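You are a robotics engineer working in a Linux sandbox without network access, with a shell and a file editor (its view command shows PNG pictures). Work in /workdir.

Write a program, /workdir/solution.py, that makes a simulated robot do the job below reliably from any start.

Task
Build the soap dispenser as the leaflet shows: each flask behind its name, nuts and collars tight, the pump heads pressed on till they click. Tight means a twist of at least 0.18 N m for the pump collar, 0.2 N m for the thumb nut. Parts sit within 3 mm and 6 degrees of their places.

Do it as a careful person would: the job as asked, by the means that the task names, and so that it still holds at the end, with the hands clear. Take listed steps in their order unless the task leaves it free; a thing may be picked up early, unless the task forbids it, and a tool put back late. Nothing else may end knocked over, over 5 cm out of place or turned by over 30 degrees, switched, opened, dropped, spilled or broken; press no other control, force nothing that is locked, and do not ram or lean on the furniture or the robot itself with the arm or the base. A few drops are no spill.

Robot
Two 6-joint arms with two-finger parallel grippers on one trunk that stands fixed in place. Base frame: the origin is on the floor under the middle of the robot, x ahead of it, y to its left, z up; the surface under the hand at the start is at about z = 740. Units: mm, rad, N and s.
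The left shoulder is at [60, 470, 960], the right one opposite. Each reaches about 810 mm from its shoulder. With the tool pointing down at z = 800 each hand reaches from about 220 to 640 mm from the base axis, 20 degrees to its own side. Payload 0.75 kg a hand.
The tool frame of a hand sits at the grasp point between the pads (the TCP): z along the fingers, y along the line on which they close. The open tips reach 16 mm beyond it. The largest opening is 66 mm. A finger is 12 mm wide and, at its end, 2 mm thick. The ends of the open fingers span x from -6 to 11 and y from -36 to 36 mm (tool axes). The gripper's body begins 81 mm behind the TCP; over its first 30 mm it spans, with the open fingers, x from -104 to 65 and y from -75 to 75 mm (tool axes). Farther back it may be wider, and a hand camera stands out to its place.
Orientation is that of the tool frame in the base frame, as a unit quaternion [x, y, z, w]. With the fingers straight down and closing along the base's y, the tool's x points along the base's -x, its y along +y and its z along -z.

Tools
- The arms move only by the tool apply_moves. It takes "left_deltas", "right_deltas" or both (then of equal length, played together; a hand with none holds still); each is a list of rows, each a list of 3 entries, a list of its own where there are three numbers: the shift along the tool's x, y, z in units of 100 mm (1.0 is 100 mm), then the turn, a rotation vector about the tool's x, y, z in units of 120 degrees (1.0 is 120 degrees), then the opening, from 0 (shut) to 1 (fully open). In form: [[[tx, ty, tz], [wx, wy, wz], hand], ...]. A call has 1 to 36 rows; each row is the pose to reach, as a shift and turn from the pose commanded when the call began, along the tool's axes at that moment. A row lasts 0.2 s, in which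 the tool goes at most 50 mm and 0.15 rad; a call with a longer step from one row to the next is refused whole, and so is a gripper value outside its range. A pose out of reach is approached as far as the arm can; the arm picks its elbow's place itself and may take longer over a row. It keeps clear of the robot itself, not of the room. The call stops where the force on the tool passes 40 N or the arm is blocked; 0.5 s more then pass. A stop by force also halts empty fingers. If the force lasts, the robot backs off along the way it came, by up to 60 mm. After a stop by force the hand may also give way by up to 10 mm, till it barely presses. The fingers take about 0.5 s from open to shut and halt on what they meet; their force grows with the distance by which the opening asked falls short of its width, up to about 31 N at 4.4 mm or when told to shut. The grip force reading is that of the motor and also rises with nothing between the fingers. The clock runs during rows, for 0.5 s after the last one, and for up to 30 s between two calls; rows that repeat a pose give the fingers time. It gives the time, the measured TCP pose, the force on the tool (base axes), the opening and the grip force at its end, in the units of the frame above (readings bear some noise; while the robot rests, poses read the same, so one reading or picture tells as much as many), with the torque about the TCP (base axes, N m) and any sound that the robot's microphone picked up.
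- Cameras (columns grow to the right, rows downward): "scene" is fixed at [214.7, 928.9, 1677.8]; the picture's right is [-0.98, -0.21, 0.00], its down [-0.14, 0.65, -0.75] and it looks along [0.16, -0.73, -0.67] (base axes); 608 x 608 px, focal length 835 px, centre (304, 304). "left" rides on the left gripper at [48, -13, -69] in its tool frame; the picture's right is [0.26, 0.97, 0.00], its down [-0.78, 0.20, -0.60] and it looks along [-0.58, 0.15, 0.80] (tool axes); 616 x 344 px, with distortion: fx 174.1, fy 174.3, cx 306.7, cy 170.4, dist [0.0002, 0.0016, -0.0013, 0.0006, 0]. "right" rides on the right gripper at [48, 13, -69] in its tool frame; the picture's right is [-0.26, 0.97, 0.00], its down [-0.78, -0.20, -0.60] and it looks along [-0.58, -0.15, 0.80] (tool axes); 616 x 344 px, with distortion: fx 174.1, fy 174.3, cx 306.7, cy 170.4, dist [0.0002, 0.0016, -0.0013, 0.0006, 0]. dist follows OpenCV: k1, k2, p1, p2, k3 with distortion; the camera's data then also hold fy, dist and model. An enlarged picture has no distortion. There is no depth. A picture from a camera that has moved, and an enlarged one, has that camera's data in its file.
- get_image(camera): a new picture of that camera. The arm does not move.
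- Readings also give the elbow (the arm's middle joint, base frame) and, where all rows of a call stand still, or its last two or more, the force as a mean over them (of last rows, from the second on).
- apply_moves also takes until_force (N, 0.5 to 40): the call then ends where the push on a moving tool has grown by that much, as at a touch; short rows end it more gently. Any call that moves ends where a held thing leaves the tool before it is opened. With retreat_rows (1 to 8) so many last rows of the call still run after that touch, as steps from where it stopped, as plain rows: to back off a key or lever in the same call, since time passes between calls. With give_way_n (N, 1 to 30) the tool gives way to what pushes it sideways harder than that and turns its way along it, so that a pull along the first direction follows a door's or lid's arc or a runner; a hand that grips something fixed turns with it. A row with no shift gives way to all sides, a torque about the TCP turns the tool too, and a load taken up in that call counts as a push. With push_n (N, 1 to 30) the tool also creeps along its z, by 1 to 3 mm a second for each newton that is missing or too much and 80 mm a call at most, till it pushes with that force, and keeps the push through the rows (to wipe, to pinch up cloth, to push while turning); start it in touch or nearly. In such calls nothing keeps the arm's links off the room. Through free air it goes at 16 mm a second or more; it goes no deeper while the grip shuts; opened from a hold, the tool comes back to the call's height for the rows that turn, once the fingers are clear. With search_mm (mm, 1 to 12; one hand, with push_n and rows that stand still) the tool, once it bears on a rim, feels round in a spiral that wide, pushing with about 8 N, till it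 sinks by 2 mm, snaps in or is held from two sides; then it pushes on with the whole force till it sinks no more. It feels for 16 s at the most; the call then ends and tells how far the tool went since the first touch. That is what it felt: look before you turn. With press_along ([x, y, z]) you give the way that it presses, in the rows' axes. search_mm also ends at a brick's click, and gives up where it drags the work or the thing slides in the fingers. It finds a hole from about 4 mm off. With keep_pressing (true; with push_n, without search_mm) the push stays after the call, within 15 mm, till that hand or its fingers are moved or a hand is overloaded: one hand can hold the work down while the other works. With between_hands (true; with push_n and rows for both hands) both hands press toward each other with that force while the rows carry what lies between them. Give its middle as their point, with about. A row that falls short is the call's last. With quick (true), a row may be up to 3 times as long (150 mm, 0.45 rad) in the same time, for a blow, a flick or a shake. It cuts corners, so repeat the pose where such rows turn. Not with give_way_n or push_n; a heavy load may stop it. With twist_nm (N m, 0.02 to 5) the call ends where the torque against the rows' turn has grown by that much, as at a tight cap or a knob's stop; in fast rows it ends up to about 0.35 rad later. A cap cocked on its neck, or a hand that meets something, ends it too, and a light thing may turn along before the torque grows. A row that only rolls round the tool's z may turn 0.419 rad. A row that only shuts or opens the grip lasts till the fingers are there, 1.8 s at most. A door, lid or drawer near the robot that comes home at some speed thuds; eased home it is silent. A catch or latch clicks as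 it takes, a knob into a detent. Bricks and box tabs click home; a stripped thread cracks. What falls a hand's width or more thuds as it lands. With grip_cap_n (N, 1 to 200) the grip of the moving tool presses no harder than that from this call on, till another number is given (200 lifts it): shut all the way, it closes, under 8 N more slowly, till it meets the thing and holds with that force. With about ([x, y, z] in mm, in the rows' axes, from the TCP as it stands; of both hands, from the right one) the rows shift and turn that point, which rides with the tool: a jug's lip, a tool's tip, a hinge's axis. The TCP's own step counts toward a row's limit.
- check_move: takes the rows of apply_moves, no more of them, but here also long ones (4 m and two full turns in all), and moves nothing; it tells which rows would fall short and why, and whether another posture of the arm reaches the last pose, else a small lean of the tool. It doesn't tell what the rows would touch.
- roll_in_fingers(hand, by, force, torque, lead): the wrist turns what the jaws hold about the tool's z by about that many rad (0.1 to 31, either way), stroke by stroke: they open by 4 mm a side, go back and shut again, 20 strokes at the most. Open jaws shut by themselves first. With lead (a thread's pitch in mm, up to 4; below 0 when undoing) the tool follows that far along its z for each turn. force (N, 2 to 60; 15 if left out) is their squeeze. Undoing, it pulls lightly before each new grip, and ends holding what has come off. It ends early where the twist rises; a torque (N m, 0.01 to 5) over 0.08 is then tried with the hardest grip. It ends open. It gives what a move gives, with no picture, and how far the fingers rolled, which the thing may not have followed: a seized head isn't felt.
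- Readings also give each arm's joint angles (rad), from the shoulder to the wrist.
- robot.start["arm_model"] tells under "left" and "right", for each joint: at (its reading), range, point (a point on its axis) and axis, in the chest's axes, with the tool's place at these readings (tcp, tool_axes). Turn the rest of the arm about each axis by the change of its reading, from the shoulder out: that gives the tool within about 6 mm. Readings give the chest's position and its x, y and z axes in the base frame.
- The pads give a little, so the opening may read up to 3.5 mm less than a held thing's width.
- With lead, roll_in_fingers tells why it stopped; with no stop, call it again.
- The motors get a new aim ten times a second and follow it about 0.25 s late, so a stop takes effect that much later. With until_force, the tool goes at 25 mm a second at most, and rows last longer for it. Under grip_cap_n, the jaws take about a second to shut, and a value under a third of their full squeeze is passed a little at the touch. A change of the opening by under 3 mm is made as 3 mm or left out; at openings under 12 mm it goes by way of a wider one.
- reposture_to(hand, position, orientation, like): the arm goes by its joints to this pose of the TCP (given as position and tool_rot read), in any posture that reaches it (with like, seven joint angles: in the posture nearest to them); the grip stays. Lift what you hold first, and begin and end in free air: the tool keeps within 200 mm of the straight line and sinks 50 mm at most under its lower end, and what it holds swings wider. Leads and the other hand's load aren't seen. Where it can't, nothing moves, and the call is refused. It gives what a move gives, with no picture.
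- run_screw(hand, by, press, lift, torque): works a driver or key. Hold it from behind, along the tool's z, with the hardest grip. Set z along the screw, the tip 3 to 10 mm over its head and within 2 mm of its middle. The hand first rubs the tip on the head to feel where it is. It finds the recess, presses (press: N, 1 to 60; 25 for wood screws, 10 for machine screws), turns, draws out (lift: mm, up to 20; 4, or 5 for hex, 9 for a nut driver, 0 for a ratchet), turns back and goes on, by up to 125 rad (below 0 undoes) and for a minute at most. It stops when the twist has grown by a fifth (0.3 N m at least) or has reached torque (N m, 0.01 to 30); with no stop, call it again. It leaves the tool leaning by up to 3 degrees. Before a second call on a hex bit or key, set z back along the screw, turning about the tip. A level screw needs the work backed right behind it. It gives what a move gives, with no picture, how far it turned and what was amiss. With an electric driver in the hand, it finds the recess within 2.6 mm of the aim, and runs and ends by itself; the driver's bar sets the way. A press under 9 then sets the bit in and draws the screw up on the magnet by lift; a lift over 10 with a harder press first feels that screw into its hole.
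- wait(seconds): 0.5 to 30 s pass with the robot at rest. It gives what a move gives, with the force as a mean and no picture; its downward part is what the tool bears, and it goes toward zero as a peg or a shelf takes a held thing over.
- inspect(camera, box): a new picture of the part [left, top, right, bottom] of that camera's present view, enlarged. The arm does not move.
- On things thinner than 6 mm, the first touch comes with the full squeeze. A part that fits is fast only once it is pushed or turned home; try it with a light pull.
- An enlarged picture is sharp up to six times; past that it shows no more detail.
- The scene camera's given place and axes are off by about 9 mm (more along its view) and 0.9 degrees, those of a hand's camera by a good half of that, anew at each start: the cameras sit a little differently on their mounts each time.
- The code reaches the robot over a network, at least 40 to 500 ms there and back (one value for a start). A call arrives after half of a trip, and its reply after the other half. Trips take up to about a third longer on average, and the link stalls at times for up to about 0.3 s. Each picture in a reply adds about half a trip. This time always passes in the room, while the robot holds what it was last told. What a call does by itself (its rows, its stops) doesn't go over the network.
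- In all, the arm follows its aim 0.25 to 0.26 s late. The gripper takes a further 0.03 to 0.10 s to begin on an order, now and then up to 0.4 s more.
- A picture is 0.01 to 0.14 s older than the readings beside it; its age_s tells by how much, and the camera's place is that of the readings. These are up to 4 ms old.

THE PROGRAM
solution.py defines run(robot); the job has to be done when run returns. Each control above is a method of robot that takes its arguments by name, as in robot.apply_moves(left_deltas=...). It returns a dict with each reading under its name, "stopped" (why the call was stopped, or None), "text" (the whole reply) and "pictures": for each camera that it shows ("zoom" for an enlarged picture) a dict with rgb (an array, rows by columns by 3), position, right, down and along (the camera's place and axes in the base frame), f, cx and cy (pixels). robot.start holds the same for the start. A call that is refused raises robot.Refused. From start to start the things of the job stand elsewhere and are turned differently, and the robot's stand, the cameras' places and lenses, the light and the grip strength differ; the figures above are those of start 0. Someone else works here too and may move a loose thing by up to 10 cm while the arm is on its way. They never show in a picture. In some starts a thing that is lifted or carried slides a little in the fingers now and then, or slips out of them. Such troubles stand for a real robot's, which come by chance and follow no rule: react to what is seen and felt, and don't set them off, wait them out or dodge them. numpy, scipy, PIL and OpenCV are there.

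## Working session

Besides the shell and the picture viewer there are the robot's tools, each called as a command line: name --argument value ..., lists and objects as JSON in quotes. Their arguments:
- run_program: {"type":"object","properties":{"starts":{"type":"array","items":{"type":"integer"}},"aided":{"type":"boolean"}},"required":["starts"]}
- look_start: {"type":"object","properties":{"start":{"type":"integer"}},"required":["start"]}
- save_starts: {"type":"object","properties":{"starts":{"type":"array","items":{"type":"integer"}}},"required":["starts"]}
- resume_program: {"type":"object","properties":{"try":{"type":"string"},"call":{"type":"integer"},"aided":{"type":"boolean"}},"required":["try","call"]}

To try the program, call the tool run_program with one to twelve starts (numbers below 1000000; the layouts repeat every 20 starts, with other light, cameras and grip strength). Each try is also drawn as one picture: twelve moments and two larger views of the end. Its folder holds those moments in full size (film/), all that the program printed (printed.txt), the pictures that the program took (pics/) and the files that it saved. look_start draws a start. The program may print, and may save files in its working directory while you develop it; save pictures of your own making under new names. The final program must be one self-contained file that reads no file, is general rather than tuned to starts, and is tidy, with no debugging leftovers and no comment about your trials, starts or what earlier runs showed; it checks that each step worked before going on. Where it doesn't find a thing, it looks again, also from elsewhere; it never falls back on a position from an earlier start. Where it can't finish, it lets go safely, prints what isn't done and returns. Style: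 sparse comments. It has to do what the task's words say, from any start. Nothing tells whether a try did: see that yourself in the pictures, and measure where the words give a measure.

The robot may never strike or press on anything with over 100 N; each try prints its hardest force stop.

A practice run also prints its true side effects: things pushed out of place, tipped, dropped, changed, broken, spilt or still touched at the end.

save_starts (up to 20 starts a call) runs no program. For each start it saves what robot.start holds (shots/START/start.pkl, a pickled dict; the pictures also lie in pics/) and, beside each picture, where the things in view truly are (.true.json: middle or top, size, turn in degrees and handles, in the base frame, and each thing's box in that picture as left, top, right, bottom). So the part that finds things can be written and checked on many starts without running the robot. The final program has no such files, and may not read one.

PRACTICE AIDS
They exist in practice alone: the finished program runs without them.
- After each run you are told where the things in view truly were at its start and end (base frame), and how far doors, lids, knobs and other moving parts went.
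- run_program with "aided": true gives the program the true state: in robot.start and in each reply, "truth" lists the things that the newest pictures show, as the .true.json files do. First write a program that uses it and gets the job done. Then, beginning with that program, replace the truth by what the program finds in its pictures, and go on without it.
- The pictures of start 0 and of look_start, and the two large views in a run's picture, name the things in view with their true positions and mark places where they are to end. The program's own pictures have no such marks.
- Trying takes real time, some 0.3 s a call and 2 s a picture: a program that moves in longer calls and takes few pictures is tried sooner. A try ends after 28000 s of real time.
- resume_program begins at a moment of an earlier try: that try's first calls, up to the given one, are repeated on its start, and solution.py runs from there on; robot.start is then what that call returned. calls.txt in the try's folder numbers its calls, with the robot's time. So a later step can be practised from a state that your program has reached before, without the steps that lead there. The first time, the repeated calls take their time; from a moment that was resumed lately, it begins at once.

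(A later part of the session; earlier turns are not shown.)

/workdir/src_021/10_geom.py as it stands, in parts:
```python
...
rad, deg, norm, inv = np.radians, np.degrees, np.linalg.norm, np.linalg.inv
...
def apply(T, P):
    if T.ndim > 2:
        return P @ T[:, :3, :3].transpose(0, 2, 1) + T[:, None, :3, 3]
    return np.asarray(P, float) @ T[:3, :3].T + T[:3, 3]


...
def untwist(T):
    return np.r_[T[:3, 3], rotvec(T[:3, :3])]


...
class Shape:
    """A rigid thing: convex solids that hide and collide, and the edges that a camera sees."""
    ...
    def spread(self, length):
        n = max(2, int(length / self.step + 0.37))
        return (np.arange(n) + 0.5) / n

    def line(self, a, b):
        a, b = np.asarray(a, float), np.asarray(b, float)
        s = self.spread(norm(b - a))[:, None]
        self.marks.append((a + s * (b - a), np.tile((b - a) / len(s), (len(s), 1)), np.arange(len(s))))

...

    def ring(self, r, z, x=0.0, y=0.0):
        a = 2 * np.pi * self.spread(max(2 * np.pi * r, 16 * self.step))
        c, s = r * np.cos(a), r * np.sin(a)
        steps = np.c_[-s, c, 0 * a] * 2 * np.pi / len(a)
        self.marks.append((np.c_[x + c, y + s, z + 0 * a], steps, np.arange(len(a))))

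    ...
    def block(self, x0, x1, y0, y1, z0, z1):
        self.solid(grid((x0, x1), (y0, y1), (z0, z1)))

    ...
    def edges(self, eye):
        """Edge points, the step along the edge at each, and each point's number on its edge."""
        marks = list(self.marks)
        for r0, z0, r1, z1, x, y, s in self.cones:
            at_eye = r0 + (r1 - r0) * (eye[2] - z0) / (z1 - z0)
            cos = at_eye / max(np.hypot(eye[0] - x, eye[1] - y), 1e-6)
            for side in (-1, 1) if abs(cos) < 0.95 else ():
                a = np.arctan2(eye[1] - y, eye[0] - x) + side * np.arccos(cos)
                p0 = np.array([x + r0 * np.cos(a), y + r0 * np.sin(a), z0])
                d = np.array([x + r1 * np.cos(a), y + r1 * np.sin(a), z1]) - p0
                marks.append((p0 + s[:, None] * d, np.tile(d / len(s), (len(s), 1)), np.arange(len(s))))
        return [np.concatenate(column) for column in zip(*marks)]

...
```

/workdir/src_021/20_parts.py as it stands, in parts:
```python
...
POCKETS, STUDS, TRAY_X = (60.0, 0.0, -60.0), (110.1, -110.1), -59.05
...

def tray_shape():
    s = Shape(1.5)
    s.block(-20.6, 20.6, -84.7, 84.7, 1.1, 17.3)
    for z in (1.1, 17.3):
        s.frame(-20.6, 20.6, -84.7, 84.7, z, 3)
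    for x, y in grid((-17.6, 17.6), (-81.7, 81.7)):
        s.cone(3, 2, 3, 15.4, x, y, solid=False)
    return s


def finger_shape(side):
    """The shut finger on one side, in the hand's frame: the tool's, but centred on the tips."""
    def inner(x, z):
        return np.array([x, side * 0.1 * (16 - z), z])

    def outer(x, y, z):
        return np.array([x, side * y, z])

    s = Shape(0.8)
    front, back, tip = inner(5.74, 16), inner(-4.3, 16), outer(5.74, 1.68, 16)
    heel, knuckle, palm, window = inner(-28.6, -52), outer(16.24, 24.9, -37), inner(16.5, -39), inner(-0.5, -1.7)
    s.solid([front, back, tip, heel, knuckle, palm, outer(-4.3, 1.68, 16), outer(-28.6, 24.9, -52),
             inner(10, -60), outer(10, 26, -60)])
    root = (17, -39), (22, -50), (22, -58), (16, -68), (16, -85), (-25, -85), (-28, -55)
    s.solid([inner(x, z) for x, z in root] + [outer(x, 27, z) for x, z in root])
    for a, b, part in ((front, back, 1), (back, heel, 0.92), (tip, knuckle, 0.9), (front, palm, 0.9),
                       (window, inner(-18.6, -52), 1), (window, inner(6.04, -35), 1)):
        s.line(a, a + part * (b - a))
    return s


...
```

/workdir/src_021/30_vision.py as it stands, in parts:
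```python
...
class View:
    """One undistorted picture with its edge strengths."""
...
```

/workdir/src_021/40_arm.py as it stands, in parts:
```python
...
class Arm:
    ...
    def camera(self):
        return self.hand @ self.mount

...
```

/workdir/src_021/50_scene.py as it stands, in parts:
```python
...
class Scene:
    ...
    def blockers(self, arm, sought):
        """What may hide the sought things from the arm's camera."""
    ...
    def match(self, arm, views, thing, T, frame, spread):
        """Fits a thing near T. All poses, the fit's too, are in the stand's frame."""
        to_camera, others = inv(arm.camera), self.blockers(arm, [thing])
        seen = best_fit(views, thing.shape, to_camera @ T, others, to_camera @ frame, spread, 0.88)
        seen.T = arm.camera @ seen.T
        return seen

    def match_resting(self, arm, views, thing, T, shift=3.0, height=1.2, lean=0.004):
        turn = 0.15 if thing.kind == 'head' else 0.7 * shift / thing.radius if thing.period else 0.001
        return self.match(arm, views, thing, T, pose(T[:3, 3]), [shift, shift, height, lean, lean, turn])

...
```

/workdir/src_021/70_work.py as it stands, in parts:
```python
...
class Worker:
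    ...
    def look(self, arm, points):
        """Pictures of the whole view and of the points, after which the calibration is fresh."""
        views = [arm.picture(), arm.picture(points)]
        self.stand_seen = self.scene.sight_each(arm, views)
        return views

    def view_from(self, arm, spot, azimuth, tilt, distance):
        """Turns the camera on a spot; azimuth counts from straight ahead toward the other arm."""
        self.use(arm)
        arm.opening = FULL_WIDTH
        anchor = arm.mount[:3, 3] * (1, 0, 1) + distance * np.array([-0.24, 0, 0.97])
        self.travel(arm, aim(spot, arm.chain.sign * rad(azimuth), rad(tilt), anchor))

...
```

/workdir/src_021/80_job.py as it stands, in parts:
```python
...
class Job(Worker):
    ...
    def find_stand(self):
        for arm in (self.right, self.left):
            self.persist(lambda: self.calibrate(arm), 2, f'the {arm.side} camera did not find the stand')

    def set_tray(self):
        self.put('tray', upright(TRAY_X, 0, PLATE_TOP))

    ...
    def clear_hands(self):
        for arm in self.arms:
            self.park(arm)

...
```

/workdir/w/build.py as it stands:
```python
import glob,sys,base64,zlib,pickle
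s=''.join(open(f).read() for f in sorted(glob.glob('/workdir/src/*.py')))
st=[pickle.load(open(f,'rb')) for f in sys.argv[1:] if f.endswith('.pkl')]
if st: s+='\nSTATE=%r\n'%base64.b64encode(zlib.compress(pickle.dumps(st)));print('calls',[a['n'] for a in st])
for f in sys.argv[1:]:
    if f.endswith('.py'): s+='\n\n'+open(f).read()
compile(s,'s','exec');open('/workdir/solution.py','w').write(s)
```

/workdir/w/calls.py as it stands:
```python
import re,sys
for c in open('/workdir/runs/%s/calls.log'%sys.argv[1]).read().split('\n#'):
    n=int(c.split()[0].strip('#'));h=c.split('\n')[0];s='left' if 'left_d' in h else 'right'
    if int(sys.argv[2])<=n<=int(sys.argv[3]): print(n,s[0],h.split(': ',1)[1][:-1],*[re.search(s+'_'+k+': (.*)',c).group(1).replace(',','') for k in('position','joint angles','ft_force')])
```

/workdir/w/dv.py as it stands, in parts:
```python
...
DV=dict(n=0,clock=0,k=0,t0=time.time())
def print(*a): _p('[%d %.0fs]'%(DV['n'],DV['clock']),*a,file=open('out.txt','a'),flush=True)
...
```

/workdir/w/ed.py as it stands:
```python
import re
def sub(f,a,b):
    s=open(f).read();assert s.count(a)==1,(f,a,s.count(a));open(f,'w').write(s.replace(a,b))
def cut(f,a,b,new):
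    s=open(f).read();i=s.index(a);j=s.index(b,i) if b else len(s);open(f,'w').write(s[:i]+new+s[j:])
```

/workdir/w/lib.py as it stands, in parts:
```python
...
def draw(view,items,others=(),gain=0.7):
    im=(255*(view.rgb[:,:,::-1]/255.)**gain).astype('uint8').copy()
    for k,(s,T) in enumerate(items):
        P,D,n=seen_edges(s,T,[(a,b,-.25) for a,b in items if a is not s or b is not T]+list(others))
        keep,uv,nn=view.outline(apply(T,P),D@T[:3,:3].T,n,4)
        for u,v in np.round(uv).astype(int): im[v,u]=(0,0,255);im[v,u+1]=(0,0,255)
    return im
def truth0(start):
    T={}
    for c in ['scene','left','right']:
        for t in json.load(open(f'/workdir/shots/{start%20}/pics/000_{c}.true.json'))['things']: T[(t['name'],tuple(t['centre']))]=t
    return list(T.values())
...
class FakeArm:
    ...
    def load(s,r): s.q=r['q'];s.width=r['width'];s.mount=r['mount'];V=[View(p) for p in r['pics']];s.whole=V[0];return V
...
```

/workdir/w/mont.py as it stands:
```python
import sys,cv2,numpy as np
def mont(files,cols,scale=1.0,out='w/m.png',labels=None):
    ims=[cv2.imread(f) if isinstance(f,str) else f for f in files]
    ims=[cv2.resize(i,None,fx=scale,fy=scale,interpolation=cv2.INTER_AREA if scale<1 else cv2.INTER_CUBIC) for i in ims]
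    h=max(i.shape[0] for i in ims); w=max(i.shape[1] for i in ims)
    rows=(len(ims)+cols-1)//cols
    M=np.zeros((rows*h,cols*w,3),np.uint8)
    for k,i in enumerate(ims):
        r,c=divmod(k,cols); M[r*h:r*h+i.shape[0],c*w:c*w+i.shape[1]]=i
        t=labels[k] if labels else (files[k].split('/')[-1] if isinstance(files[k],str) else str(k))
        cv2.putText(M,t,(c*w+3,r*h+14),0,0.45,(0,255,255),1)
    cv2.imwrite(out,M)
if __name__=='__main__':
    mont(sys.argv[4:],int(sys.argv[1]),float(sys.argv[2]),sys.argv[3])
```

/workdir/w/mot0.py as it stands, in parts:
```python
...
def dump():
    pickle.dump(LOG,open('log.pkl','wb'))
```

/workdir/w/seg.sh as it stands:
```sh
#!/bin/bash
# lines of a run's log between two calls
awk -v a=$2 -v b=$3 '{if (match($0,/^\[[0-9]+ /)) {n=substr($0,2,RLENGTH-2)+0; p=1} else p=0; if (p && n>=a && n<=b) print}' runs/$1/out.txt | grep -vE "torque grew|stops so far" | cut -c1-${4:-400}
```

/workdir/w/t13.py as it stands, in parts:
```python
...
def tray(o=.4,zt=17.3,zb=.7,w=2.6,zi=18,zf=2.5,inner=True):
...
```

```bash
cd /workdir && python3 w/calls.py 021_start59 697 702 | cut -c1-230; grep "reach_for insert" runs/021_start5[79]/out.txt | cut -c12-130; grep "feel insert" runs/021_start59/out.txt | tail -1 | cut -c1-600; python3 - <<'EOF'
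import glob,re
# in-hand corrections of inserts at first check
for f in sorted(glob.glob('/workdir/runs/021_*/out.txt')):
    L=open(f).read().split('\n');o=[]
    for i,l in enumerate(L):
        if 'reach_for insert' in l: t=l.split('tilt ')[1].split()
        if 'take ->' in l:
            m=[m for m in L[i:i+8] if 'match' in m]
            if m and 'match insert' in m[0]: v=m[0].split('match insert ')[1].split();o.append('t%s az%s w%s: %s %s %s'%(t[0],t[2],l.split()[-1],v[1],v[3],v[5]))
    print(f[23:25],' | '.join(o))
EOF
```

```text
697 r 1 [618.5 -185.3 874.9] [0.208 0.909 0.0 1.086 1.187 1.082 -1.813] [-5.8 -1.5 2.1]
698 r 1 [619.3 -186.1 875.1] [0.206 0.911 0.0 1.084 1.19 1.08 -1.815] [-6.0 -2.1 2.9]
699 r 14 [619.1 -188.6 882.0] [0.204 0.902 0.0 1.061 1.15 1.105 -1.71] [2.3 -2.0 3.7]
700 r 1 [619.2 -188.7 881.9] [0.202 0.902 0.0 1.063 1.152 1.103 -1.71] [4.4 -0.4 3.7]
701 r 3 [618.4 -188.7 911.8] [0.204 0.843 0.0 1.073 1.131 1.108 -1.655] [8.8 2.2 -4.1]
702 r 13 [563.6 53.5 1034.0] [0.724 0.817 0.0 0.724 0.522 0.628 -0.627] [2.1 1.9 2.3]
art57/out.txt:[595 838s] reach_for insert right cost 2.7 direct True tilt 60 az 89 at 33.6 -302.4 755.6
art57/out.txt:[619 859s] reach_for insert right cost 3.0 direct True tilt 60 az -21 at 35.3 -192.2 755.6
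art57/out.txt:[641 879s] reach_for insert right cost 2.8 direct True tilt 60 az -41 at 33.3 -247.4 755.6
art59/out.txt:[687 928s] reach_for insert right cost 5.6 direct False tilt 60 az 81 at 39.9 -298.9 755.6
art59/out.txt:[743 980s] reach_for insert left cost 0.3 direct True tilt 37 az -40 at 1.2 -59.3 777.9
art59/out.txt:[795 1030s] reach_for insert right cost 5.2 direct False tilt 52 az 1 at 39.2 -188.1 755.6
art59/out.txt:[842 1071s] reach_for insert left cost 0.3 direct True tilt 37 az -40 at 1.3 -60.3 777.9
art59/out.txt:[894 1121s] reach_for insert right cost 2.4 direct True tilt 52 az 71 at 39.9 -243.0 755.6
[938 1159s]   feel insert True |-2.9 -3.2 100.2 f-2|-0.1 0.2 95.4 f3|-0.5 0.3 70.7 f1|-1.3 -1.4 46.8 f0|-0.4 -1.2 48.7 f-3|0.8 0.1 51.5 f-2|2.1 1.3 47.1 f1|0.8 -0.1 34.2 f0|1.0 0.1 33.9 f1|0.3 -0.9 27.5 f0|1.1 0.1 26.3 f-0|-0.3 -1.8 12.1 f-1|0.5 -1.1 11.6 f1|1.7 0.1 12.8 f2|1.8 -0.1 9.0 f2|1.7 -0.3 5.1 f3|1.3 -1.5 0.9 f0|0.6 -1.6 -0.8 f2|1.2 -0.9 -0.5 f3|1.2 -0.5 -1.1 f3|1.5 0.8 -0.8 f4|2.7 2.0 -1.0 f6 rot 1.5 -1.6 -0.6
52 t37 az-81 w12.9: 0.1 0.6 -0.0 | t30 az60 w12.9: 1.0 0.9 -0.0 | t30 az-71 w12.9: 0.0 0.6 0.2
53 t52 az110 w12.6: 0.1 0.2 1.1 | t44 az-30 w12.6: -1.5 -0.1 -1.2 | t37 az60 w12.6: -0.6 0.9 -3.0
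54 t52 az80 w12.6: 0.3 1.4 1.0 | t44 az80 w12.6: 0.6 -1.0 -0.1 | t37 az40 w12.6: -0.9 0.5 -4.4
55 t52 az110 w12.6: 0.8 0.7 1.8 | t44 az-30 w12.6: 0.5 0.5 -1.3 | t30 az60 w12.6: 1.0 2.2 -2.0
56 t44 az110 w12.5: -0.0 -0.3 -0.4 | t37 az-40 w12.5: -0.0 -0.3 -0.8 | t30 az10 w12.6: -0.5 0.6 -2.5
57 t60 az-21 w10.4: 2.3 -1.2 0.1 | t60 az-41 w12.6: 0.6 -0.2 -2.6
58 t60 az-40 w12.6: -0.3 0.6 -0.0 | t44 az-50 w12.5: 0.1 0.6 0.3
59 t37 az-40 w12.5: -0.0 -0.2 -0.1 | t52 az1 w12.5: 3.7 4.7 -0.7 | t37 az-40 w12.5: -0.1 -0.7 0.5 | t52 az71 w12.5: -1.1 1.0 -1.7
60 t52 az-30 w12.6: -0.3 0.1 -0.7 | t44 az-50 w12.3: -0.4 -1.0 -0.7 | t37 az-60 w12.6: -0.1 0.3 -0.6
61 t52 az90 w12.2: 0.4 0.4 -1.1 | t37 az-40 w12.5: -0.1 -0.4 1.0 | t60 az-40 w12.5: 1.0 0.8 -1.9 | t52 az80 w12.5: 0.4 0.0 -1.7
62 t52 az100 w12.7: -0.3 0.4 1.4 | t44 az-30 w12.7: -0.8 -0.3 -0.6 | t37 az-40 w12.4: -0.7 0.8 -1.9
63 t44 az-20 w12.4: -0.3 0.9 -2.8 | t37 az-40 w12.7: -0.5 -0.6 0.1 | t60 az-40 w12.4: -0.0 0.8 -0.6
```

```bash
cd /workdir && F='sight [a-z]* [A-Za-z]* B'; w/seg.sh 021_start56 205 300 520 | grep -v "sight" | cut -c1-520; echo; w/seg.sh 021_start52 205 275 520 | grep -v "sight"; echo; w/seg.sh 021_start60 1068 1085 150 | grep -v "$F"
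```

```text
[206 206s]   match nut 0.92/185 -0.4 -0.8 -0.2 0.0 0.0 -0.0 @ -205.4 -269.9 752.0
[207 206s]   match nut 0.92/178 -0.3 0.3 -0.7 -0.0 -0.0 -0.0 @ -205.4 -200.9 752.0
[208 206s]   match head 0.84/209 -0.6 -0.1 0.7 0.1 0.0 1.5 @ -120.4 -180.0 752.0
[209 206s]   match head 0.95/242 -0.5 0.7 0.4 0.1 0.0 1.0 @ -120.4 -244.0 752.0
[210 206s]   match head 0.94/253 -0.4 1.5 0.2 0.0 -0.0 0.8 @ -120.5 -308.0 752.0
[211 206s]   match collar 0.94/167 2.6 -0.8 -0.3 0.0 -0.0 -0.0 @ -52.4 -180.0 752.0
[212 206s]   match collar 0.97/197 2.4 -2.1 -0.2 0.0 0.0 0.0 @ -55.4 -258.0 752.0
[213 206s]   match collar 0.87/183 2.1 -0.9 0.4 0.0 0.0 0.0 @ -52.5 -306.0 752.0
[213 206s] reach_for yoke left cost 4.0 direct True tilt 30 az -90 at -205.5 0.1 764.0
[217 222s]   match yoke 1.00/315 0.0 -0.0 -0.1 -0.1 0.1 -0.0 @ -205.7 -0.1 764.0
[220 224s]   match yoke 1.00/342 0.1 -0.0 -0.0 -0.1 0.1 0.0 @ -205.3 0.1 763.9
[224 228s] reach_for -> None -0.4 0.3 1.1
[225 229s] take -> None width 41.2
[228 232s]   match yoke 0.94/285 -0.8 0.2 0.1 0.2 -0.5 -0.3 @ -57.1 3.2 906.4
[231 235s]   match yoke 0.98/287 0.1 -0.3 -0.4 0.5 -0.0 0.1 @ -1.8 0.3 891.3
[231 235s]   pose err -2.2 1.1 37.4 -0.0 0.4 -0.2 az -90
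[248 262s]   feel yoke True |-3.1 1.5 28.8 f-0|-1.0 0.1 25.5 f-2|-0.3 0.4 23.3 f-1|0.2 0.0 23.1 f-0|1.4 -0.7 22.0 f1|2.4 -1.9 22.2 f1|2.6 -2.0 21.7 f6|1.9 -1.7 21.8 f6|1.3 -1.2 21.6 f8|w1.3 -0.1 21.6 f7|0.9 0.3 21.6 f6|w1.3 3.3 16.3 f5|1.1 2.7 15.8 f4|0.7 1.4 10.4 f2|0.8 1.5 7.1 f5|1.2 0.5 6.9 f11|1.3 0.5 6.9 f14 rot -0.8 -0.0 0.3
[253 265s]   match yoke 0.55/147 2.9 -0.0 1.7 0.1 -0.0 0.5 @ 0.1 -0.5 854.1
[253 265s]   match yoke 0.84/226 1.2 -2.9 2.1 -3.1 2.3 0.6 @ 1.2 0.1 861.2
[256 268s]   match yoke 0.41/228 2.8 -0.9 0.6 -0.2 0.0 0.5 @ 0.1 -0.5 854.1
[256 268s]   match yoke 0.99/588 0.9 -1.3 2.6 -4.1 3.0 0.1 @ 1.2 0.1 861.2
[256 268s] sits -> False yoke 2.1 -0.8 9.6 -4.9 3.0 0.4
[256 268s] reach_for yoke left cost 3.6 direct True tilt 30 az -90 at 2.2 -1.3 863.7
[259 272s]   match yoke 0.93/255 -0.7 -0.8 -0.8 0.1 0.0 0.8 @ 2.2 -1.3 863.7
[262 274s]   match yoke 0.97/253 0.3 -0.2 0.5 0.1 0.0 -0.4 @ 1.5 -2.0 862.9
[266 278s] reach_for -> None -0.5 -1.0 0.4
[267 280s] take -> None width 41.3
[270 281s]   match yoke 0.94/282 -0.0 -0.3 -0.5 0.4 -2.7 0.7 @ -55.5 -0.2 904.5
[273 284s]   match yoke 0.90/257 -0.1 -0.1 0.1 0.1 -0.1 0.4 @ -0.6 -1.5 896.3
[275 286s]   pose err 0.1 -1.6 39.2 -0.5 -0.3 0.0 az -89
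[288 297s]   feel yoke True |-0.1 -0.8 33.2 f2|0.2 -0.6 28.7 f2|-0.1 -0.4 27.0 f3|-0.5 -0.2 24.7 f2|0.0 0.7 22.4 f1|0.1 0.3 20.3 f1|0.6 0.6 17.2 f1|1.0 0.1 17.0 f3|0.8 -0.1 14.8 f3|0.2 0.8 7.1 f2|0.2 0.7 3.3 f2|0.4 0.2 2.9 f4|0.5 -0.1 2.5 f7 rot -0.8 -0.1 0.3
[293 300s]   match yoke 0.99/268 -0.4 -0.9 0.3 -0.0 -0.1 0.1 @ 0.1 -0.5 854.1
[293 300s] sits -> True yoke -0.4 -0.9 0.0 0.0 0.0 0.1
[293 300s] CHECKPOINT set_yoke 293
[293 300s] put nut 0.0 110.1 865.0 ========
[293 300s] survey right (-130, -240, 760)
[297 307s] reach_for nut left cost 0.5 direct True tilt 37 az -70 at -206.3 -201.2 752.0

[208 219s]   match lotion flask 0.77/260 0.5 -0.2 -0.4 -0.1 0.0 0.3 @ 0.0 -60.0 764.0
[208 219s]   match lotion flask 0.83/290 -0.6 0.0 0.3 -0.1 0.2 -0.7 @ 2.2 -62.3 763.2
[208 219s] sits -> True lotion flask 0.1 -0.6 0.0 0.0 0.0 0.3
[208 219s] CHECKPOINT set_flasks 208
[208 219s] put yoke 0.2 0.1 854.1 ========
[208 219s] survey left (-150, 30, 760)
[211 222s] reach_for yoke right cost 4.1 direct True tilt 30 az 90 at -205.1 1.1 764.0
[215 232s]   match yoke 0.97/240 -0.1 -0.2 0.1 0.1 0.0 0.0 @ -205.6 -0.0 764.0
[218 234s]   match yoke 0.89/162 -0.1 0.2 -0.1 0.0 -0.0 0.2 @ -205.9 0.1 764.1
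[221 238s] reach_for -> None 2.3 -0.5 0.2
[222 239s] take -> None width 41.3
[225 242s]   match yoke 0.88/164 -0.4 0.1 0.3 -0.1 -0.8 -0.2 @ -54.6 0.3 905.6
[228 245s]   match yoke 0.88/162 0.6 -0.0 -0.0 -0.6 0.2 0.2 @ -1.1 -0.6 890.9
[229 247s]   pose err -0.0 -0.4 36.9 -0.7 0.7 0.0 az 90
[244 279s]   feel yoke False |1.7 0.6 34.0 f2|1.0 -0.4 29.3 f2|0.4 -1.3 25.8 f2|0.6 -0.8 24.3 f2|1.2 -0.2 24.1 f3|1.7 0.8 23.4 f5|1.7 1.9 23.5 f6|1.6 1.9 23.5 f10|w0.5 0.8 23.8 f7|0.5 0.9 23.8 f7|w-0.1 0.3 23.7 f6|-0.1 0.3 23.7 f6|w-5.2 -2.3 10.9 f0|-3.1 -1.1 9.1 f1|-1.2 -0.3 9.0 f6 rot -0.4 0.9 -0.2
[247 280s]   match yoke 0.89/166 -1.3 -0.2 0.3 -0.6 -5.6 -0.9 @ -54.0 0.2 901.6
[250 284s]   match yoke 0.95/227 0.1 0.1 -0.4 0.2 0.0 -0.1 @ 2.3 0.6 896.8
[250 284s]   pose err 2.0 0.3 43.0 -0.6 -0.6 -0.3 az 88
[268 319s]   feel yoke True |2.1 -0.3 35.0 f2|1.8 -1.1 28.9 f1|2.2 -1.1 28.0 f1|1.1 -1.6 23.2 f3|1.3 -1.0 22.4 f4|1.1 -0.5 21.7 f4|1.2 -0.6 19.9 f4|0.5 -1.4 16.0 f1|0.8 -0.8 15.0 f2|1.0 -0.6 9.2 f3|1.3 -0.1 9.2 f11|w2.6 -0.2 9.3 f6|2.7 -0.1 9.2 f10|w1.1 0.0 8.5 f10|1.1 0.1 8.5 f9|w-1.0 -0.8 1.4 f2|-0.7 -0.2 1.4 f3|-0.6 -0.2 1.2 f4 rot -0.2 -1.2 -0.6
[273 322s]   match yoke 0.98/209 0.3 0.8 0.6 0.0 0.0 -0.4 @ 0.2 0.1 854.1
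[273 322s] sits -> True yoke 0.3 0.8 0.0 0.0 0.0 -0.4
[273 322s] CHECKPOINT set_yoke 273
[273 322s] put nut 0.0 110.1 865.0 ========
[273 322s] survey right (-130, -240, 760)

[1069 1660s]   sight left True SL 0.96/88 -0.5 -0.0 -0.1 | -0.0 0.0 0.0 | slid -1.4 0.0 -0.4
[1069 1660s]   match head 0.83/232 0.7 -0.1 -0.9 0.0 -0.1 0.6 @ -0.8 -0.4 898.2
[1069 1660s]   match head 0.84/235 0.1 1.9 -1.1 0.3 1.5 1.2 @ 0.1 -2.4 898.3
[1069 1660s] sits -> True head 0.7 -0.1 0.0 0.0 0.0 0.6
[1069 1660s] put head -1.3 60.4 898.2 ========
[1069 1660s] survey right (-130, -240, 760)
[1073 1668s]   sight right True SL 0.74/176 2.9 -0.2 0.0 | 0.0 -0.0 0.1 | slid 1.0 0.0 -0.3
[1073 1668s] reach_for head right cost 2.9 direct False tilt 30 az -160 at -120.7 -242.5 752.0
[1076 1681s]   sight right False S 0.86/6 0.0 0.0 0.0 | -0.0 -0.0 -0.0 | slid 1.0 0.0 -0.3
[1076 1681s]   match head 0.87/239 -2.8 -0.4 0.6 0.0 0.0 -2.8 @ -120.7 -242.5 752.0
[1079 1683s]   sight right False S 1.00/4 0.0 0.0 0.0 | 0.0 0.0 -0.0 | slid 0.9 0.1 -0.3
[1079 1683s]   match head 0.19/50 0.6 0.5 -0.2 0.0 0.0 2.7 @ -123.5 -242.8 752.6
[1079 1683s] Trying again: the head is not where it was
[1079 1683s] back_off 
[1081 1687s] survey right (-60, -280, 770)
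[1084 1692s]   sight right True S 0.85/187 -0.3 0.4 -0.0 | -0.0 0.0 -0.0 | slid 0.7 0.5 -0.3
[1085 1692s]   match head 0.93/241 -1.1 -0.5 0.9 -0.1 -0.0 -2.1 @ -152.3 -198.7 752.0
[1085 1692s] reach_for head left cost 2.2 direct True tilt 44 az -32 at -153.4 -199.2 752.0
```

```bash
cd /workdir && cat > w/e7.py <<'EOF'
# tray only, saving the raw views of each tray match
_m2=Scene.match;REC=[]
def match2(self,arm,views,thing,T,frame,spread):
    seen=_m2(self,arm,views,thing,T,frame,spread)
    if thing.kind=='tray':
        REC.append(dict(n=DV['n'],pics=[dict(rgb=v.rgb,f=v.f,cx=v.centre[0]+.5,cy=v.centre[1]+.5,position=[0,0,0],right=[1,0,0],down=[0,1,0],along=[0,0,1]) for v in views],camera=arm.camera,mount=arm.mount,width=arm.width,held=arm.held is thing,T=T,frame=frame,spread=spread,seen=seen.T,share=seen.share))
    return seen
Scene.match=match2
def main(W):
    W.find_stand();W.set_tray();A=W.active;t=W.scene.things[0]
    for az,tilt,d in((25,25,255),(10,5,230)):
        W.view_from(A,(TRAY_X,0,773),az,tilt,d);V=W.look(A,apply(t.T,t.skin));W.scene.match_resting(A,V,t,t.T,1.5,1.0)
    pickle.dump(REC,open('tray.pkl','wb'));W.clear_hands()
EOF
python3 w/build.py w/dv.py w/e7.py; python3 - <<'EOF'
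exec(open('/workdir/w/lib.py').read())
seen=set()
for t in truth0(0):
    if t['name'] not in seen: seen.add(t['name']);print({k:v for k,v in t.items() if k in('name','size','foot_top_z')})
EOF
```

```text
{'name': 'shampoo flask', 'size': [44.0, 44.0, 114.0], 'foot_top_z': [752.0, 866.0]}
{'name': 'pump insert', 'size': [23.0, 23.0, 131.0], 'foot_top_z': [756.0, 887.0]}
{'name': 'body wash flask', 'size': [44.0, 44.0, 114.0], 'foot_top_z': [752.0, 866.0]}
{'name': 'lotion flask', 'size': [44.0, 44.0, 114.0], 'foot_top_z': [752.0, 866.0]}
{'name': 'locking yoke', 'size': [246.0, 42.0, 5.0], 'foot_top_z': [764.0, 769.0]}
{'name': 'drip tray', 'size': [170.0, 42.0, 18.0], 'foot_top_z': [752.0, 770.0]}
{'name': 'pump collar', 'size': [32.0, 32.0, 16.0], 'foot_top_z': [752.0, 768.0]}
{'name': 'pump head', 'size': [25.0, 46.0, 22.0], 'foot_top_z': [752.0, 774.0]}
{'name': 'thumb nut', 'size': [26.0, 25.0, 13.0], 'foot_top_z': [752.0, 765.0]}
```

run_program --starts '[52,55,57,63]'

```text
start 52: the program ran to its end; ended at 91 s after 81 calls; force stops 0; side effects: none; picture: runs/022_start52/film.png
truly, at the start (base frame, mm): shampoo flask middle [450.0, 159.0, 809.0], turned -99.0 degrees; pump insert middle [517.0, -236.0, 821.0], turned -94.0 degrees; body wash flask middle [544.0, 203.0, 809.0], turned -93.0 degrees; pump insert middle [513.0, -291.0, 821.0], turned -94.0 degrees; lotion flask middle [474.0, 262.0, 809.0], turned 102.0 degrees; pump insert middle [509.0, -346.0, 821.0], turned -94.0 degrees; locking yoke middle [291.0, -30.0, 766.0], turned -94.0 degrees; drip tray middle [348.0, 207.0, 761.0], turned -94.0 degrees; pump collar middle [433.0, -220.0, 760.0], turned -94.0 degrees; pump head middle [352.0, -215.0, 763.0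], turned -94.0 degrees; pump collar middle [428.0, -283.0, 760.0], turned -94.0 degrees; pump head middle [348.0, -277.0, 763.0], turned -94.0 degrees; pump collar middle [424.0, -346.0, 760.0], turned -94.0 degrees; pump head middle [343.0, -340.0, 763.0], turned -94.0 degrees; thumb nut middle [277.0, -229.0, 758.0], turned -94.0 degrees; thumb nut middle [272.0, -299.0, 758.0], turned -94.0 degrees
truly, at the end (base frame, mm): shampoo flask middle [450.0, 159.0, 809.0], turned -99.0 degrees; pump insert middle [517.0, -236.0, 821.0], turned -94.0 degrees; body wash flask middle [544.0, 203.0, 809.0], turned -93.0 degrees; pump insert middle [513.0, -291.0, 821.0], turned -94.0 degrees; lotion flask middle [474.0, 262.0, 809.0], turned 102.0 degrees; locking yoke middle [291.0, -30.0, 766.0], turned -94.0 degrees; drip tray middle [436.0, -39.0, 773.0], turned -94.0 degrees; pump collar middle [433.0, -220.0, 760.0], turned -94.0 degrees; pump head middle [352.0, -214.0, 763.0], turned -94.0 degrees; pump collar middle [428.0, -283.0, 760.0], turned -94.0 degrees; pump head middle [348.0, -277.0, 763.0], turned -94.0 degrees; pump collar middle [424.0, -346.0, 760.0], turned -94.0 degrees; pump head middle [343.0, -340.0, 763.0], turned -94.0 degrees; thumb nut middle [277.0, -229.0, 758.0], turned -94.0 degrees

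start 55: the program ran to its end; ended at 100 s after 81 calls; force stops 0; side effects: none; picture: runs/022_start55/film.png
truly, at the start (base frame, mm): shampoo flask middle [486.0, 207.0, 809.0], turned -91.0 degrees; pump insert middle [531.0, -170.0, 821.0], turned -96.0 degrees; body wash flask middle [573.0, 268.0, 809.0], turned -95.0 degrees; pump insert middle [525.0, -225.0, 821.0], turned -96.0 degrees; lotion flask middle [488.0, 317.0, 809.0], turned -89.0 degrees; pump insert middle [519.0, -279.0, 821.0], turned -96.0 degrees; locking yoke middle [313.0, 45.0, 766.0], turned -96.0 degrees; drip tray middle [329.0, 273.0, 761.0], turned 76.0 degrees; pump collar middle [453.0, -167.0, 760.0], turned -98.0 degrees; pump head middle [367.0, -142.0, 763.0], turned -96.0 degrees; pump collar middle [440.0, -214.0, 760.0], turned -96.0 degrees; pump head middle [360.0, -205.0, 763.0], turned -96.0 degrees; pump collar middle [423.0, -290.0, 760.0], turned -177.0 degrees; pump head middle [353.0, -267.0, 763.0], turned -96.0 degrees; thumb nut middle [291.0, -154.0, 758.0], turned -96.0 degrees; thumb nut middle [283.0, -224.0, 758.0], turned -96.0 degrees
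truly, at the end (base frame, mm): shampoo flask middle [486.0, 207.0, 809.0], turned -91.0 degrees; pump insert middle [531.0, -170.0, 821.0], turned -96.0 degrees; body wash flask middle [573.0, 268.0, 809.0], turned -95.0 degrees; pump insert middle [525.0, -225.0, 821.0], turned -96.0 degrees; lotion flask middle [488.0, 317.0, 809.0], turned -89.0 degrees; pump insert middle [519.0, -279.0, 821.0], turned -96.0 degrees; locking yoke middle [313.0, 45.0, 766.0], turned -96.0 degrees; drip tray middle [458.0, 28.0, 775.0], turned -96.0 degrees; pump collar middle [453.0, -167.0, 760.0], turned -98.0 degrees; pump head middle [367.0, -142.0, 763.0], turned -96.0 degrees; pump collar middle [440.0, -214.0, 760.0], turned -96.0 degrees; pump head middle [360.0, -205.0, 763.0], turned -96.0 degrees; pump collar middle [423.0, -290.0, 760.0], turned -177.0 degrees; pump head middle [353.0, -267.0, 763.0], turned -96.0 degrees; thumb nut middle [291.0, -154.0, 758.0], turned -96.0 degrees; thumb nut middle [283.0, -224.0, 758.0], turned -96.0 degrees

start 57: the program ran to its end; ended at 90 s after 82 calls; force stops 0; side effects: none; picture: runs/022_start57/film.png
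truly, at the start (base frame, mm): shampoo flask middle [491.0, 218.0, 809.0], turned -93.0 degrees; pump insert middle [598.0, -169.0, 821.0], turned -88.0 degrees; body wash flask middle [580.0, 271.0, 809.0], turned -87.0 degrees; pump insert middle [600.0, -224.0, 821.0], turned -88.0 degrees; lotion flask middle [489.0, 308.0, 809.0], turned -81.0 degrees; pump insert middle [602.0, -279.0, 821.0], turned -88.0 degrees; locking yoke middle [353.0, 14.0, 766.0], turned -88.0 degrees; drip tray middle [414.0, 195.0, 761.0], turned 89.0 degrees; pump collar middle [513.0, -161.0, 760.0], turned -88.0 degrees; pump head middle [446.0, -161.0, 763.0], turned -34.0 degrees; pump collar middle [515.0, -224.0, 760.0], turned -88.0 degrees; pump head middle [434.0, -227.0, 763.0], turned -88.0 degrees; pump collar middle [517.0, -287.0, 760.0], turned -88.0 degrees; pump head middle [436.0, -290.0, 763.0], turned -88.0 degrees; thumb nut middle [359.0, -186.0, 758.0], turned -88.0 degrees; thumb nut middle [370.0, -275.0, 758.0], turned 167.0 degrees
truly, at the end (base frame, mm): shampoo flask middle [491.0, 218.0, 809.0], turned -93.0 degrees; pump insert middle [598.0, -169.0, 821.0], turned -88.0 degrees; body wash flask middle [580.0, 271.0, 809.0], turned -87.0 degrees; pump insert middle [600.0, -224.0, 821.0], turned -88.0 degrees; lotion flask middle [489.0, 308.0, 809.0], turned -81.0 degrees; pump insert middle [602.0, -279.0, 821.0], turned -88.0 degrees; locking yoke middle [353.0, 14.0, 766.0], turned -88.0 degrees; drip tray middle [498.0, 19.0, 773.0], turned -88.0 degrees; pump collar middle [513.0, -161.0, 760.0], turned -88.0 degrees; pump head middle [446.0, -161.0, 763.0], turned -34.0 degrees; pump collar middle [515.0, -224.0, 760.0], turned -88.0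 degrees; pump head middle [434.0, -227.0, 763.0], turned -88.0 degrees; pump collar middle [517.0, -287.0, 760.0], turned -88.0 degrees; pump head middle [436.0, -290.0, 763.0], turned -88.0 degrees; thumb nut middle [359.0, -186.0, 758.0], turned -88.0 degrees; thumb nut middle [370.0, -275.0, 758.0], turned 167.0 degrees

start 63: the program ran to its end; ended at 104 s after 78 calls; force stops 0; side effects: none; picture: runs/022_start63/film.png
truly, at the start (base frame, mm): shampoo flask middle [492.0, 290.0, 809.0], turned -54.0 degrees; pump insert middle [571.0, -89.0, 821.0], turned -89.0 degrees; body wash flask middle [562.0, 351.0, 809.0], turned -88.0 degrees; pump insert middle [572.0, -144.0, 821.0], turned -89.0 degrees; lotion flask middle [465.0, 371.0, 809.0], turned 136.0 degrees; pump insert middle [572.0, -199.0, 821.0], turned -89.0 degrees; locking yoke middle [329.0, 98.0, 766.0], turned -89.0 degrees; drip tray middle [328.0, 323.0, 761.0], turned -53.0 degrees; pump collar middle [490.0, -68.0, 760.0], turned 23.0 degrees; pump head middle [419.0, -80.0, 763.0], turned -62.0 degrees; pump collar middle [487.0, -143.0, 760.0], turned -89.0 degrees; pump head middle [429.0, -142.0, 763.0], turned -157.0 degrees; pump collar middle [487.0, -206.0, 760.0], turned -89.0 degrees; pump head middle [427.0, -218.0, 763.0], turned -26.0 degrees; thumb nut middle [339.0, -93.0, 758.0], turned 34.0 degrees; thumb nut middle [351.0, -167.0, 758.0], turned -175.0 degrees
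truly, at the end (base frame, mm): shampoo flask middle [492.0, 290.0, 809.0], turned -54.0 degrees; pump insert middle [571.0, -89.0, 821.0], turned -89.0 degrees; body wash flask middle [562.0, 351.0, 809.0], turned -88.0 degrees; pump insert middle [572.0, -144.0, 821.0], turned -89.0 degrees; lotion flask middle [465.0, 371.0, 809.0], turned 136.0 degrees; pump insert middle [572.0, -199.0, 821.0], turned -89.0 degrees; locking yoke middle [329.0, 98.0, 766.0], turned -89.0 degrees; drip tray middle [476.0, 101.0, 773.0], turned 91.0 degrees; pump collar middle [490.0, -68.0, 760.0], turned 23.0 degrees; pump head middle [419.0, -80.0, 763.0], turned -62.0 degrees; pump collar middle [487.0, -143.0, 760.0], turned -89.0 degrees; pump head middle [429.0, -142.0, 763.0], turned -157.0 degrees; pump collar middle [487.0, -206.0, 760.0], turned -89.0 degrees; pump head middle [427.0, -218.0, 763.0], turned -26.0 degrees; thumb nut middle [339.0, -93.0, 758.0], turned 34.0 degrees; thumb nut middle [351.0, -167.0, 758.0], turned -175.0 degrees
```

```bash
cd /workdir && cat > /tmp/e3.py <<'EOF'
exec(open('/workdir/w/ed.py').read())
f='src/10_geom.py'
cut(f,"    def line(self, a, b):","    def ring(",'''    def line(self, a, b, face=(0, 0, 0)):
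        """An edge; a rounded one shows only while the face with this normal is turned away."""
        a, b = np.asarray(a, float), np.asarray(b, float)
        s = self.spread(norm(b - a))[:, None]
        self.marks.append((a + s * (b - a), np.tile((b - a) / len(s), (len(s), 1)), np.arange(len(s)), face))

    def frame(self, x0, x1, y0, y1, z, cut=0.0, lip=0):
        """A level rectangle; lip is 1 for the outer and -1 for the inner edge of a rounded rim."""
        for x, y, out in ((x0, y0, -lip), (x1, y1, lip)):
            self.line((x, y0 + cut, z), (x, y1 - cut, z), (out, 0, 0))
            self.line((x0 + cut, y, z), (x1 - cut, y, z), (0, out, 0))

''')
sub(f,"steps, np.arange(len(a))))","steps, np.arange(len(a)), (0, 0, 0)))")
sub(f,"        marks = list(self.marks)\n","        marks = [(P, D, number) for P, D, number, face in self.marks if (eye - P[0]) @ face <= 0]\n")
f='src/20_parts.py'
cut(f,"def tray_shape():","def finger_shape",'''def tray_shape():
    s = Shape(1.5)
    s.block(-20.6, 20.6, -84.6, 84.6, 1.1, 2.4)
    for m in (-1, 1):
        s.block(m * 18.9, m * 20.6, -84.6, 84.6, 1.1, 17.7)
        s.block(-20.6, 20.6, m * 82.9, m * 84.6, 1.1, 17.7)
    s.frame(-20.6, 20.6, -84.6, 84.6, 1.1, 4)
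    s.frame(-20.6, 20.6, -84.6, 84.6, 17.7, 4, lip=1)
    s.frame(-18.9, 18.9, -82.9, 82.9, 17.7, 3, lip=-1)
    s.frame(-18.3, 18.3, -82.3, 82.3, 2.6, 3)
    return s


''')
EOF
python3 /tmp/e3.py; cat > w/tr.py <<'EOF'
exec(open('/workdir/w/lib.py').read())
R={int(f.split('start')[1][:2]):pickle.load(open(f,'rb')) for f in sorted(glob.glob('/workdir/runs/022_*/tray.pkl'))}
class A: pass
def setup(r):
    S=Scene();a=A();a.camera=r['camera'];a.mount=r['mount'];a.width=r['width'];a.held=None;a.hand=a.camera@inv(a.mount)
    return S,a,[View(p) for p in r['pics']],S.things[0]
def T6(T): return untwist(T)*[1,1,1,57.3,57.3,57.3]
EOF
cat > /tmp/t2.py <<'EOF'
exec(open('/workdir/w/tr.py').read())
ims=[]
for s,recs in R.items():
    for r in recs:
        S,a,V,t=setup(r);seen=S.match(a,V,t,r['T'],r['frame'],r['spread'])
        print(s,r['n'],'held'*r['held'],'old %.2f'%r['share'],T6(inv(r['frame'])@r['seen']@inv(r['T'])@r['frame']).round(1),'new %.2f/%d'%(seen.share,seen.count),T6(inv(r['frame'])@seen.T@inv(r['T'])@r['frame']).round(1))
        if s==52: ims.append(draw(V[-1],[(t.shape,inv(a.camera)@seen.T)],S.blockers(a,[t])))
for k,im in enumerate(ims): cv2.imwrite('/tmp/i%d.png'%k,im)
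EOF
python3 /tmp/t2.py; python3 w/mont.py 2 1.15 /tmp/m.png /tmp/i2.png /tmp/i3.png /tmp/i5.png /tmp/i7.png
```

```text
52 32  old 0.91 [-0.4 -0.5 -2.6  0.1 -0.1  0.7] new 0.86/440 [-1.1 -0.5 -3.4 -0.   0.5  0.6]
52 38  old 0.95 [-0.8 -0.7  0.2  0.2  0.  -0.1] new 0.74/212 [-1.8  1.1  0.6  0.  -0.  -0.7]
52 41  old 0.87 [ 0.3  0.2 -0.3  0.1 -0.1  0.3] new 0.85/240 [ 0.3  1.7 -0.6 -0.2  0.1  0.1]
52 49 held old 0.81 [ 2.3 -0.2  0.3 -0.   0.1 -0.1] new 0.81/125 [ 2.6 -0.2  0.4 -0.  -1.5 -0. ]
52 52 held old 0.84 [-0.  -0.   0.1 -0.   0.3 -0. ] new 0.81/125 [ 0.1  0.   0.7 -0.1  0.5  0. ]
52 74  old 0.88 [ 0.2 -2.3 -1.9  0.1  0.   0.2] new 0.82/185 [-1.8  1.6 -0.2 -0.   0.  -0.3]
52 77  old 1.00 [ 0.9  1.4 -2.  -0.1  0.4 -0.1] new 0.89/280 [ 0.8  1.5 -2.3 -0.   0.5  0.1]
52 80  old 0.66 [-0.5  1.4 -1.2 -0.   0.1 -0.1] new 0.90/312 [-0.4  2.5 -1.4  0.1 -0.3  0.1]
55 32  old 0.99 [-2.2  0.5  0.3  0.1  0.3  2.3] new 0.83/372 [-3.4  3.6  3.1  0.   0.2  2.4]
55 38  old 0.90 [-0.9  3.9  1.6  0.2  0.1  0.2] new 0.92/270 [-0.8  3.9  1.6  0.3  0.   0.3]
55 41  old 0.84 [-0.7 -0.9 -1.   0.1  0.1 -0. ] new 0.85/234 [-0.7 -0.8 -1.1  0.4 -0.  -0.1]
55 50 held old 0.78 [ 1.1  0.3 -0.9  0.   4.2 -0.1] new 0.60/91 [ 0.3 -0.3  1.  -0.  -0.8 -0. ]
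55 53 held old 0.81 [ 0.   0.1  0.6  0.   0.2 -0.1] new 0.85/129 [ 0.1  0.6  4.   0.1 -2.   0.1]
55 74  old 0.87 [ 2.1 -1.6 -0.4  0.  -0.1  0.9] new 0.71/199 [-0.3 -0.9  2.3  0.1 -0.1  0.9]
55 77  old 0.98 [ 0.3 -0.3  0.7 -0.3  0.2  0.4] new 0.65/322 [-1.8 -1.5  2.4  0.  -0.6  0.9]
55 80  old 0.93 [-0.1  0.2 -0.6 -0.1  0.1 -0.1] new 0.93/475 [ 0.1  0.1 -1.  -0.2  0.3 -0.2]
57 32  old 0.95 [ 3.1 -0.8 -1.9  0.1  0.1 -2.4] new 0.86/437 [ 1.2 -0.7 -2.3 -0.   0.2 -2.4]
57 38  old 0.97 [-2.2  0.6  0.1  0.1  0.1  0. ] new 0.89/266 [-2.1  0.1 -0.1  0.2  0.1  0.1]
57 41  old 0.89 [-0.   0.  -0.1  0.2  0.   0. ] new 0.92/257 [ 0.  -0.3 -0.5  0.3  0.  -0. ]
57 49 held old 0.78 [0.3 0.5 0.5 0.  0.2 0. ] new 0.82/137 [ 1.  -0.3  1.7 -0.1 -0.1 -0.1]
57 52 held old 0.84 [ 0.1  0.1 -0.7  0.   0.1 -0. ] new 0.85/137 [ 0.2  0.5  2.7  0.1 -1.1  0.1]
57 75  old 0.86 [-0.5 -0.4 -0.6 -0.1  0.1 -0.4] new 0.75/168 [-1.6  1.3 -1.2 -0.1 -0.1  0.1]
57 78  old 1.00 [ 0.6  0.2 -0.9 -0.2  0.6  0.1] new 0.80/350 [ 0.1  0.3 -0.9  0.  -0.   0.3]
57 81  old 0.91 [ 1.2  0.9 -1.5 -0.  -0.   0.2] new 0.90/455 [ 0.   0.6 -0.2 -0.1 -0.3  0.3]
63 32  old 0.99 [ 2.  -2.2 -0.4 -0.1  0.1 -0.6] new 0.89/433 [ 3.7 -4.7 -6.9  0.   0.1 -0.6]
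63 38  old 0.96 [ 1.2 -0.3  1.2  0.2  0.   0.1] new 0.92/281 [ 0.6 -0.1 -4.6  0.1  0.2  0.1]
63 41  old 0.92 [-0.7 -0.4 -1.3  0.1  0.1 -0. ] new 0.82/226 [-0.4 -0.2 -1.3 -0.1  0.2 -0. ]
63 50 held old 0.79 [1.1 0.4 2.1 0.  3.3 0. ] new 0.75/118 [ 1.1 -0.2  2.  -0.   0.  -0.1]
63 53 held old 0.82 [0.  0.3 0.5 0.1 0.4 0. ] new 0.88/137 [ 0.2  0.6  1.5  0.1 -2.8 -0. ]
63 71  old 0.92 [ 1.  -0.4 -1.8 -0.1  0.1  0.6] new 0.83/227 [-0.5  1.7 -0.8  0.   0.1  0.1]
63 74  old 0.88 [ 0.   0.5 -0.9 -0.2  0.8 -0.1] new 0.91/357 [ 0.3 -0.2 -1.7  0.1 -0.1  0.1]
63 77  old 0.82 [-0.6  0.6 -0.5 -0.1  0.3  0.3] new 0.91/367 [-0.   1.  -2.   0.   0.4 -0.1]
```

View /tmp/m.png

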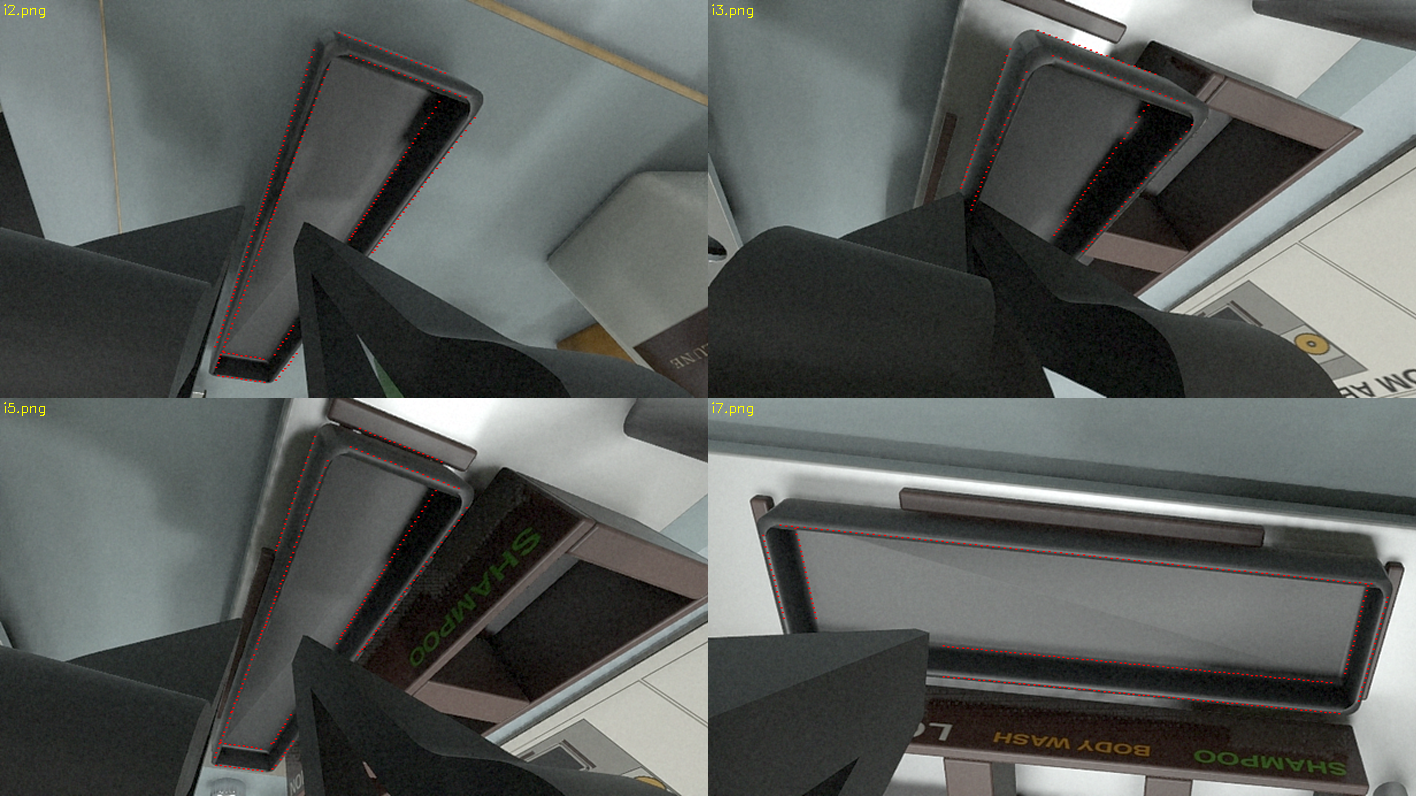

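```bash
cd /workdir && cat > /tmp/t3.py <<'EOF'
exec(open('/workdir/w/tr.py').read())
def crop(s,k,box):
    im=R[s][k]['pics'][-1]['rgb'][:,:,::-1].astype(np.float32);x0,y0=box
    im=im[y0:y0+130,x0:x0+220];im=np.clip(im/np.percentile(im,90),0,1)**.6*255
    return cv2.resize(im.astype('uint8'),None,fx=3,fy=3,interpolation=cv2.INTER_CUBIC)
cv2.imwrite('/tmp/m.png',np.vstack([np.hstack([crop(57,3,(230,10)),crop(63,3,(230,10))]),np.hstack([crop(55,4,(230,10)),crop(63,2,(220,15))])]))
EOF
python3 /tmp/t3.py
```

```text
(no output)
```

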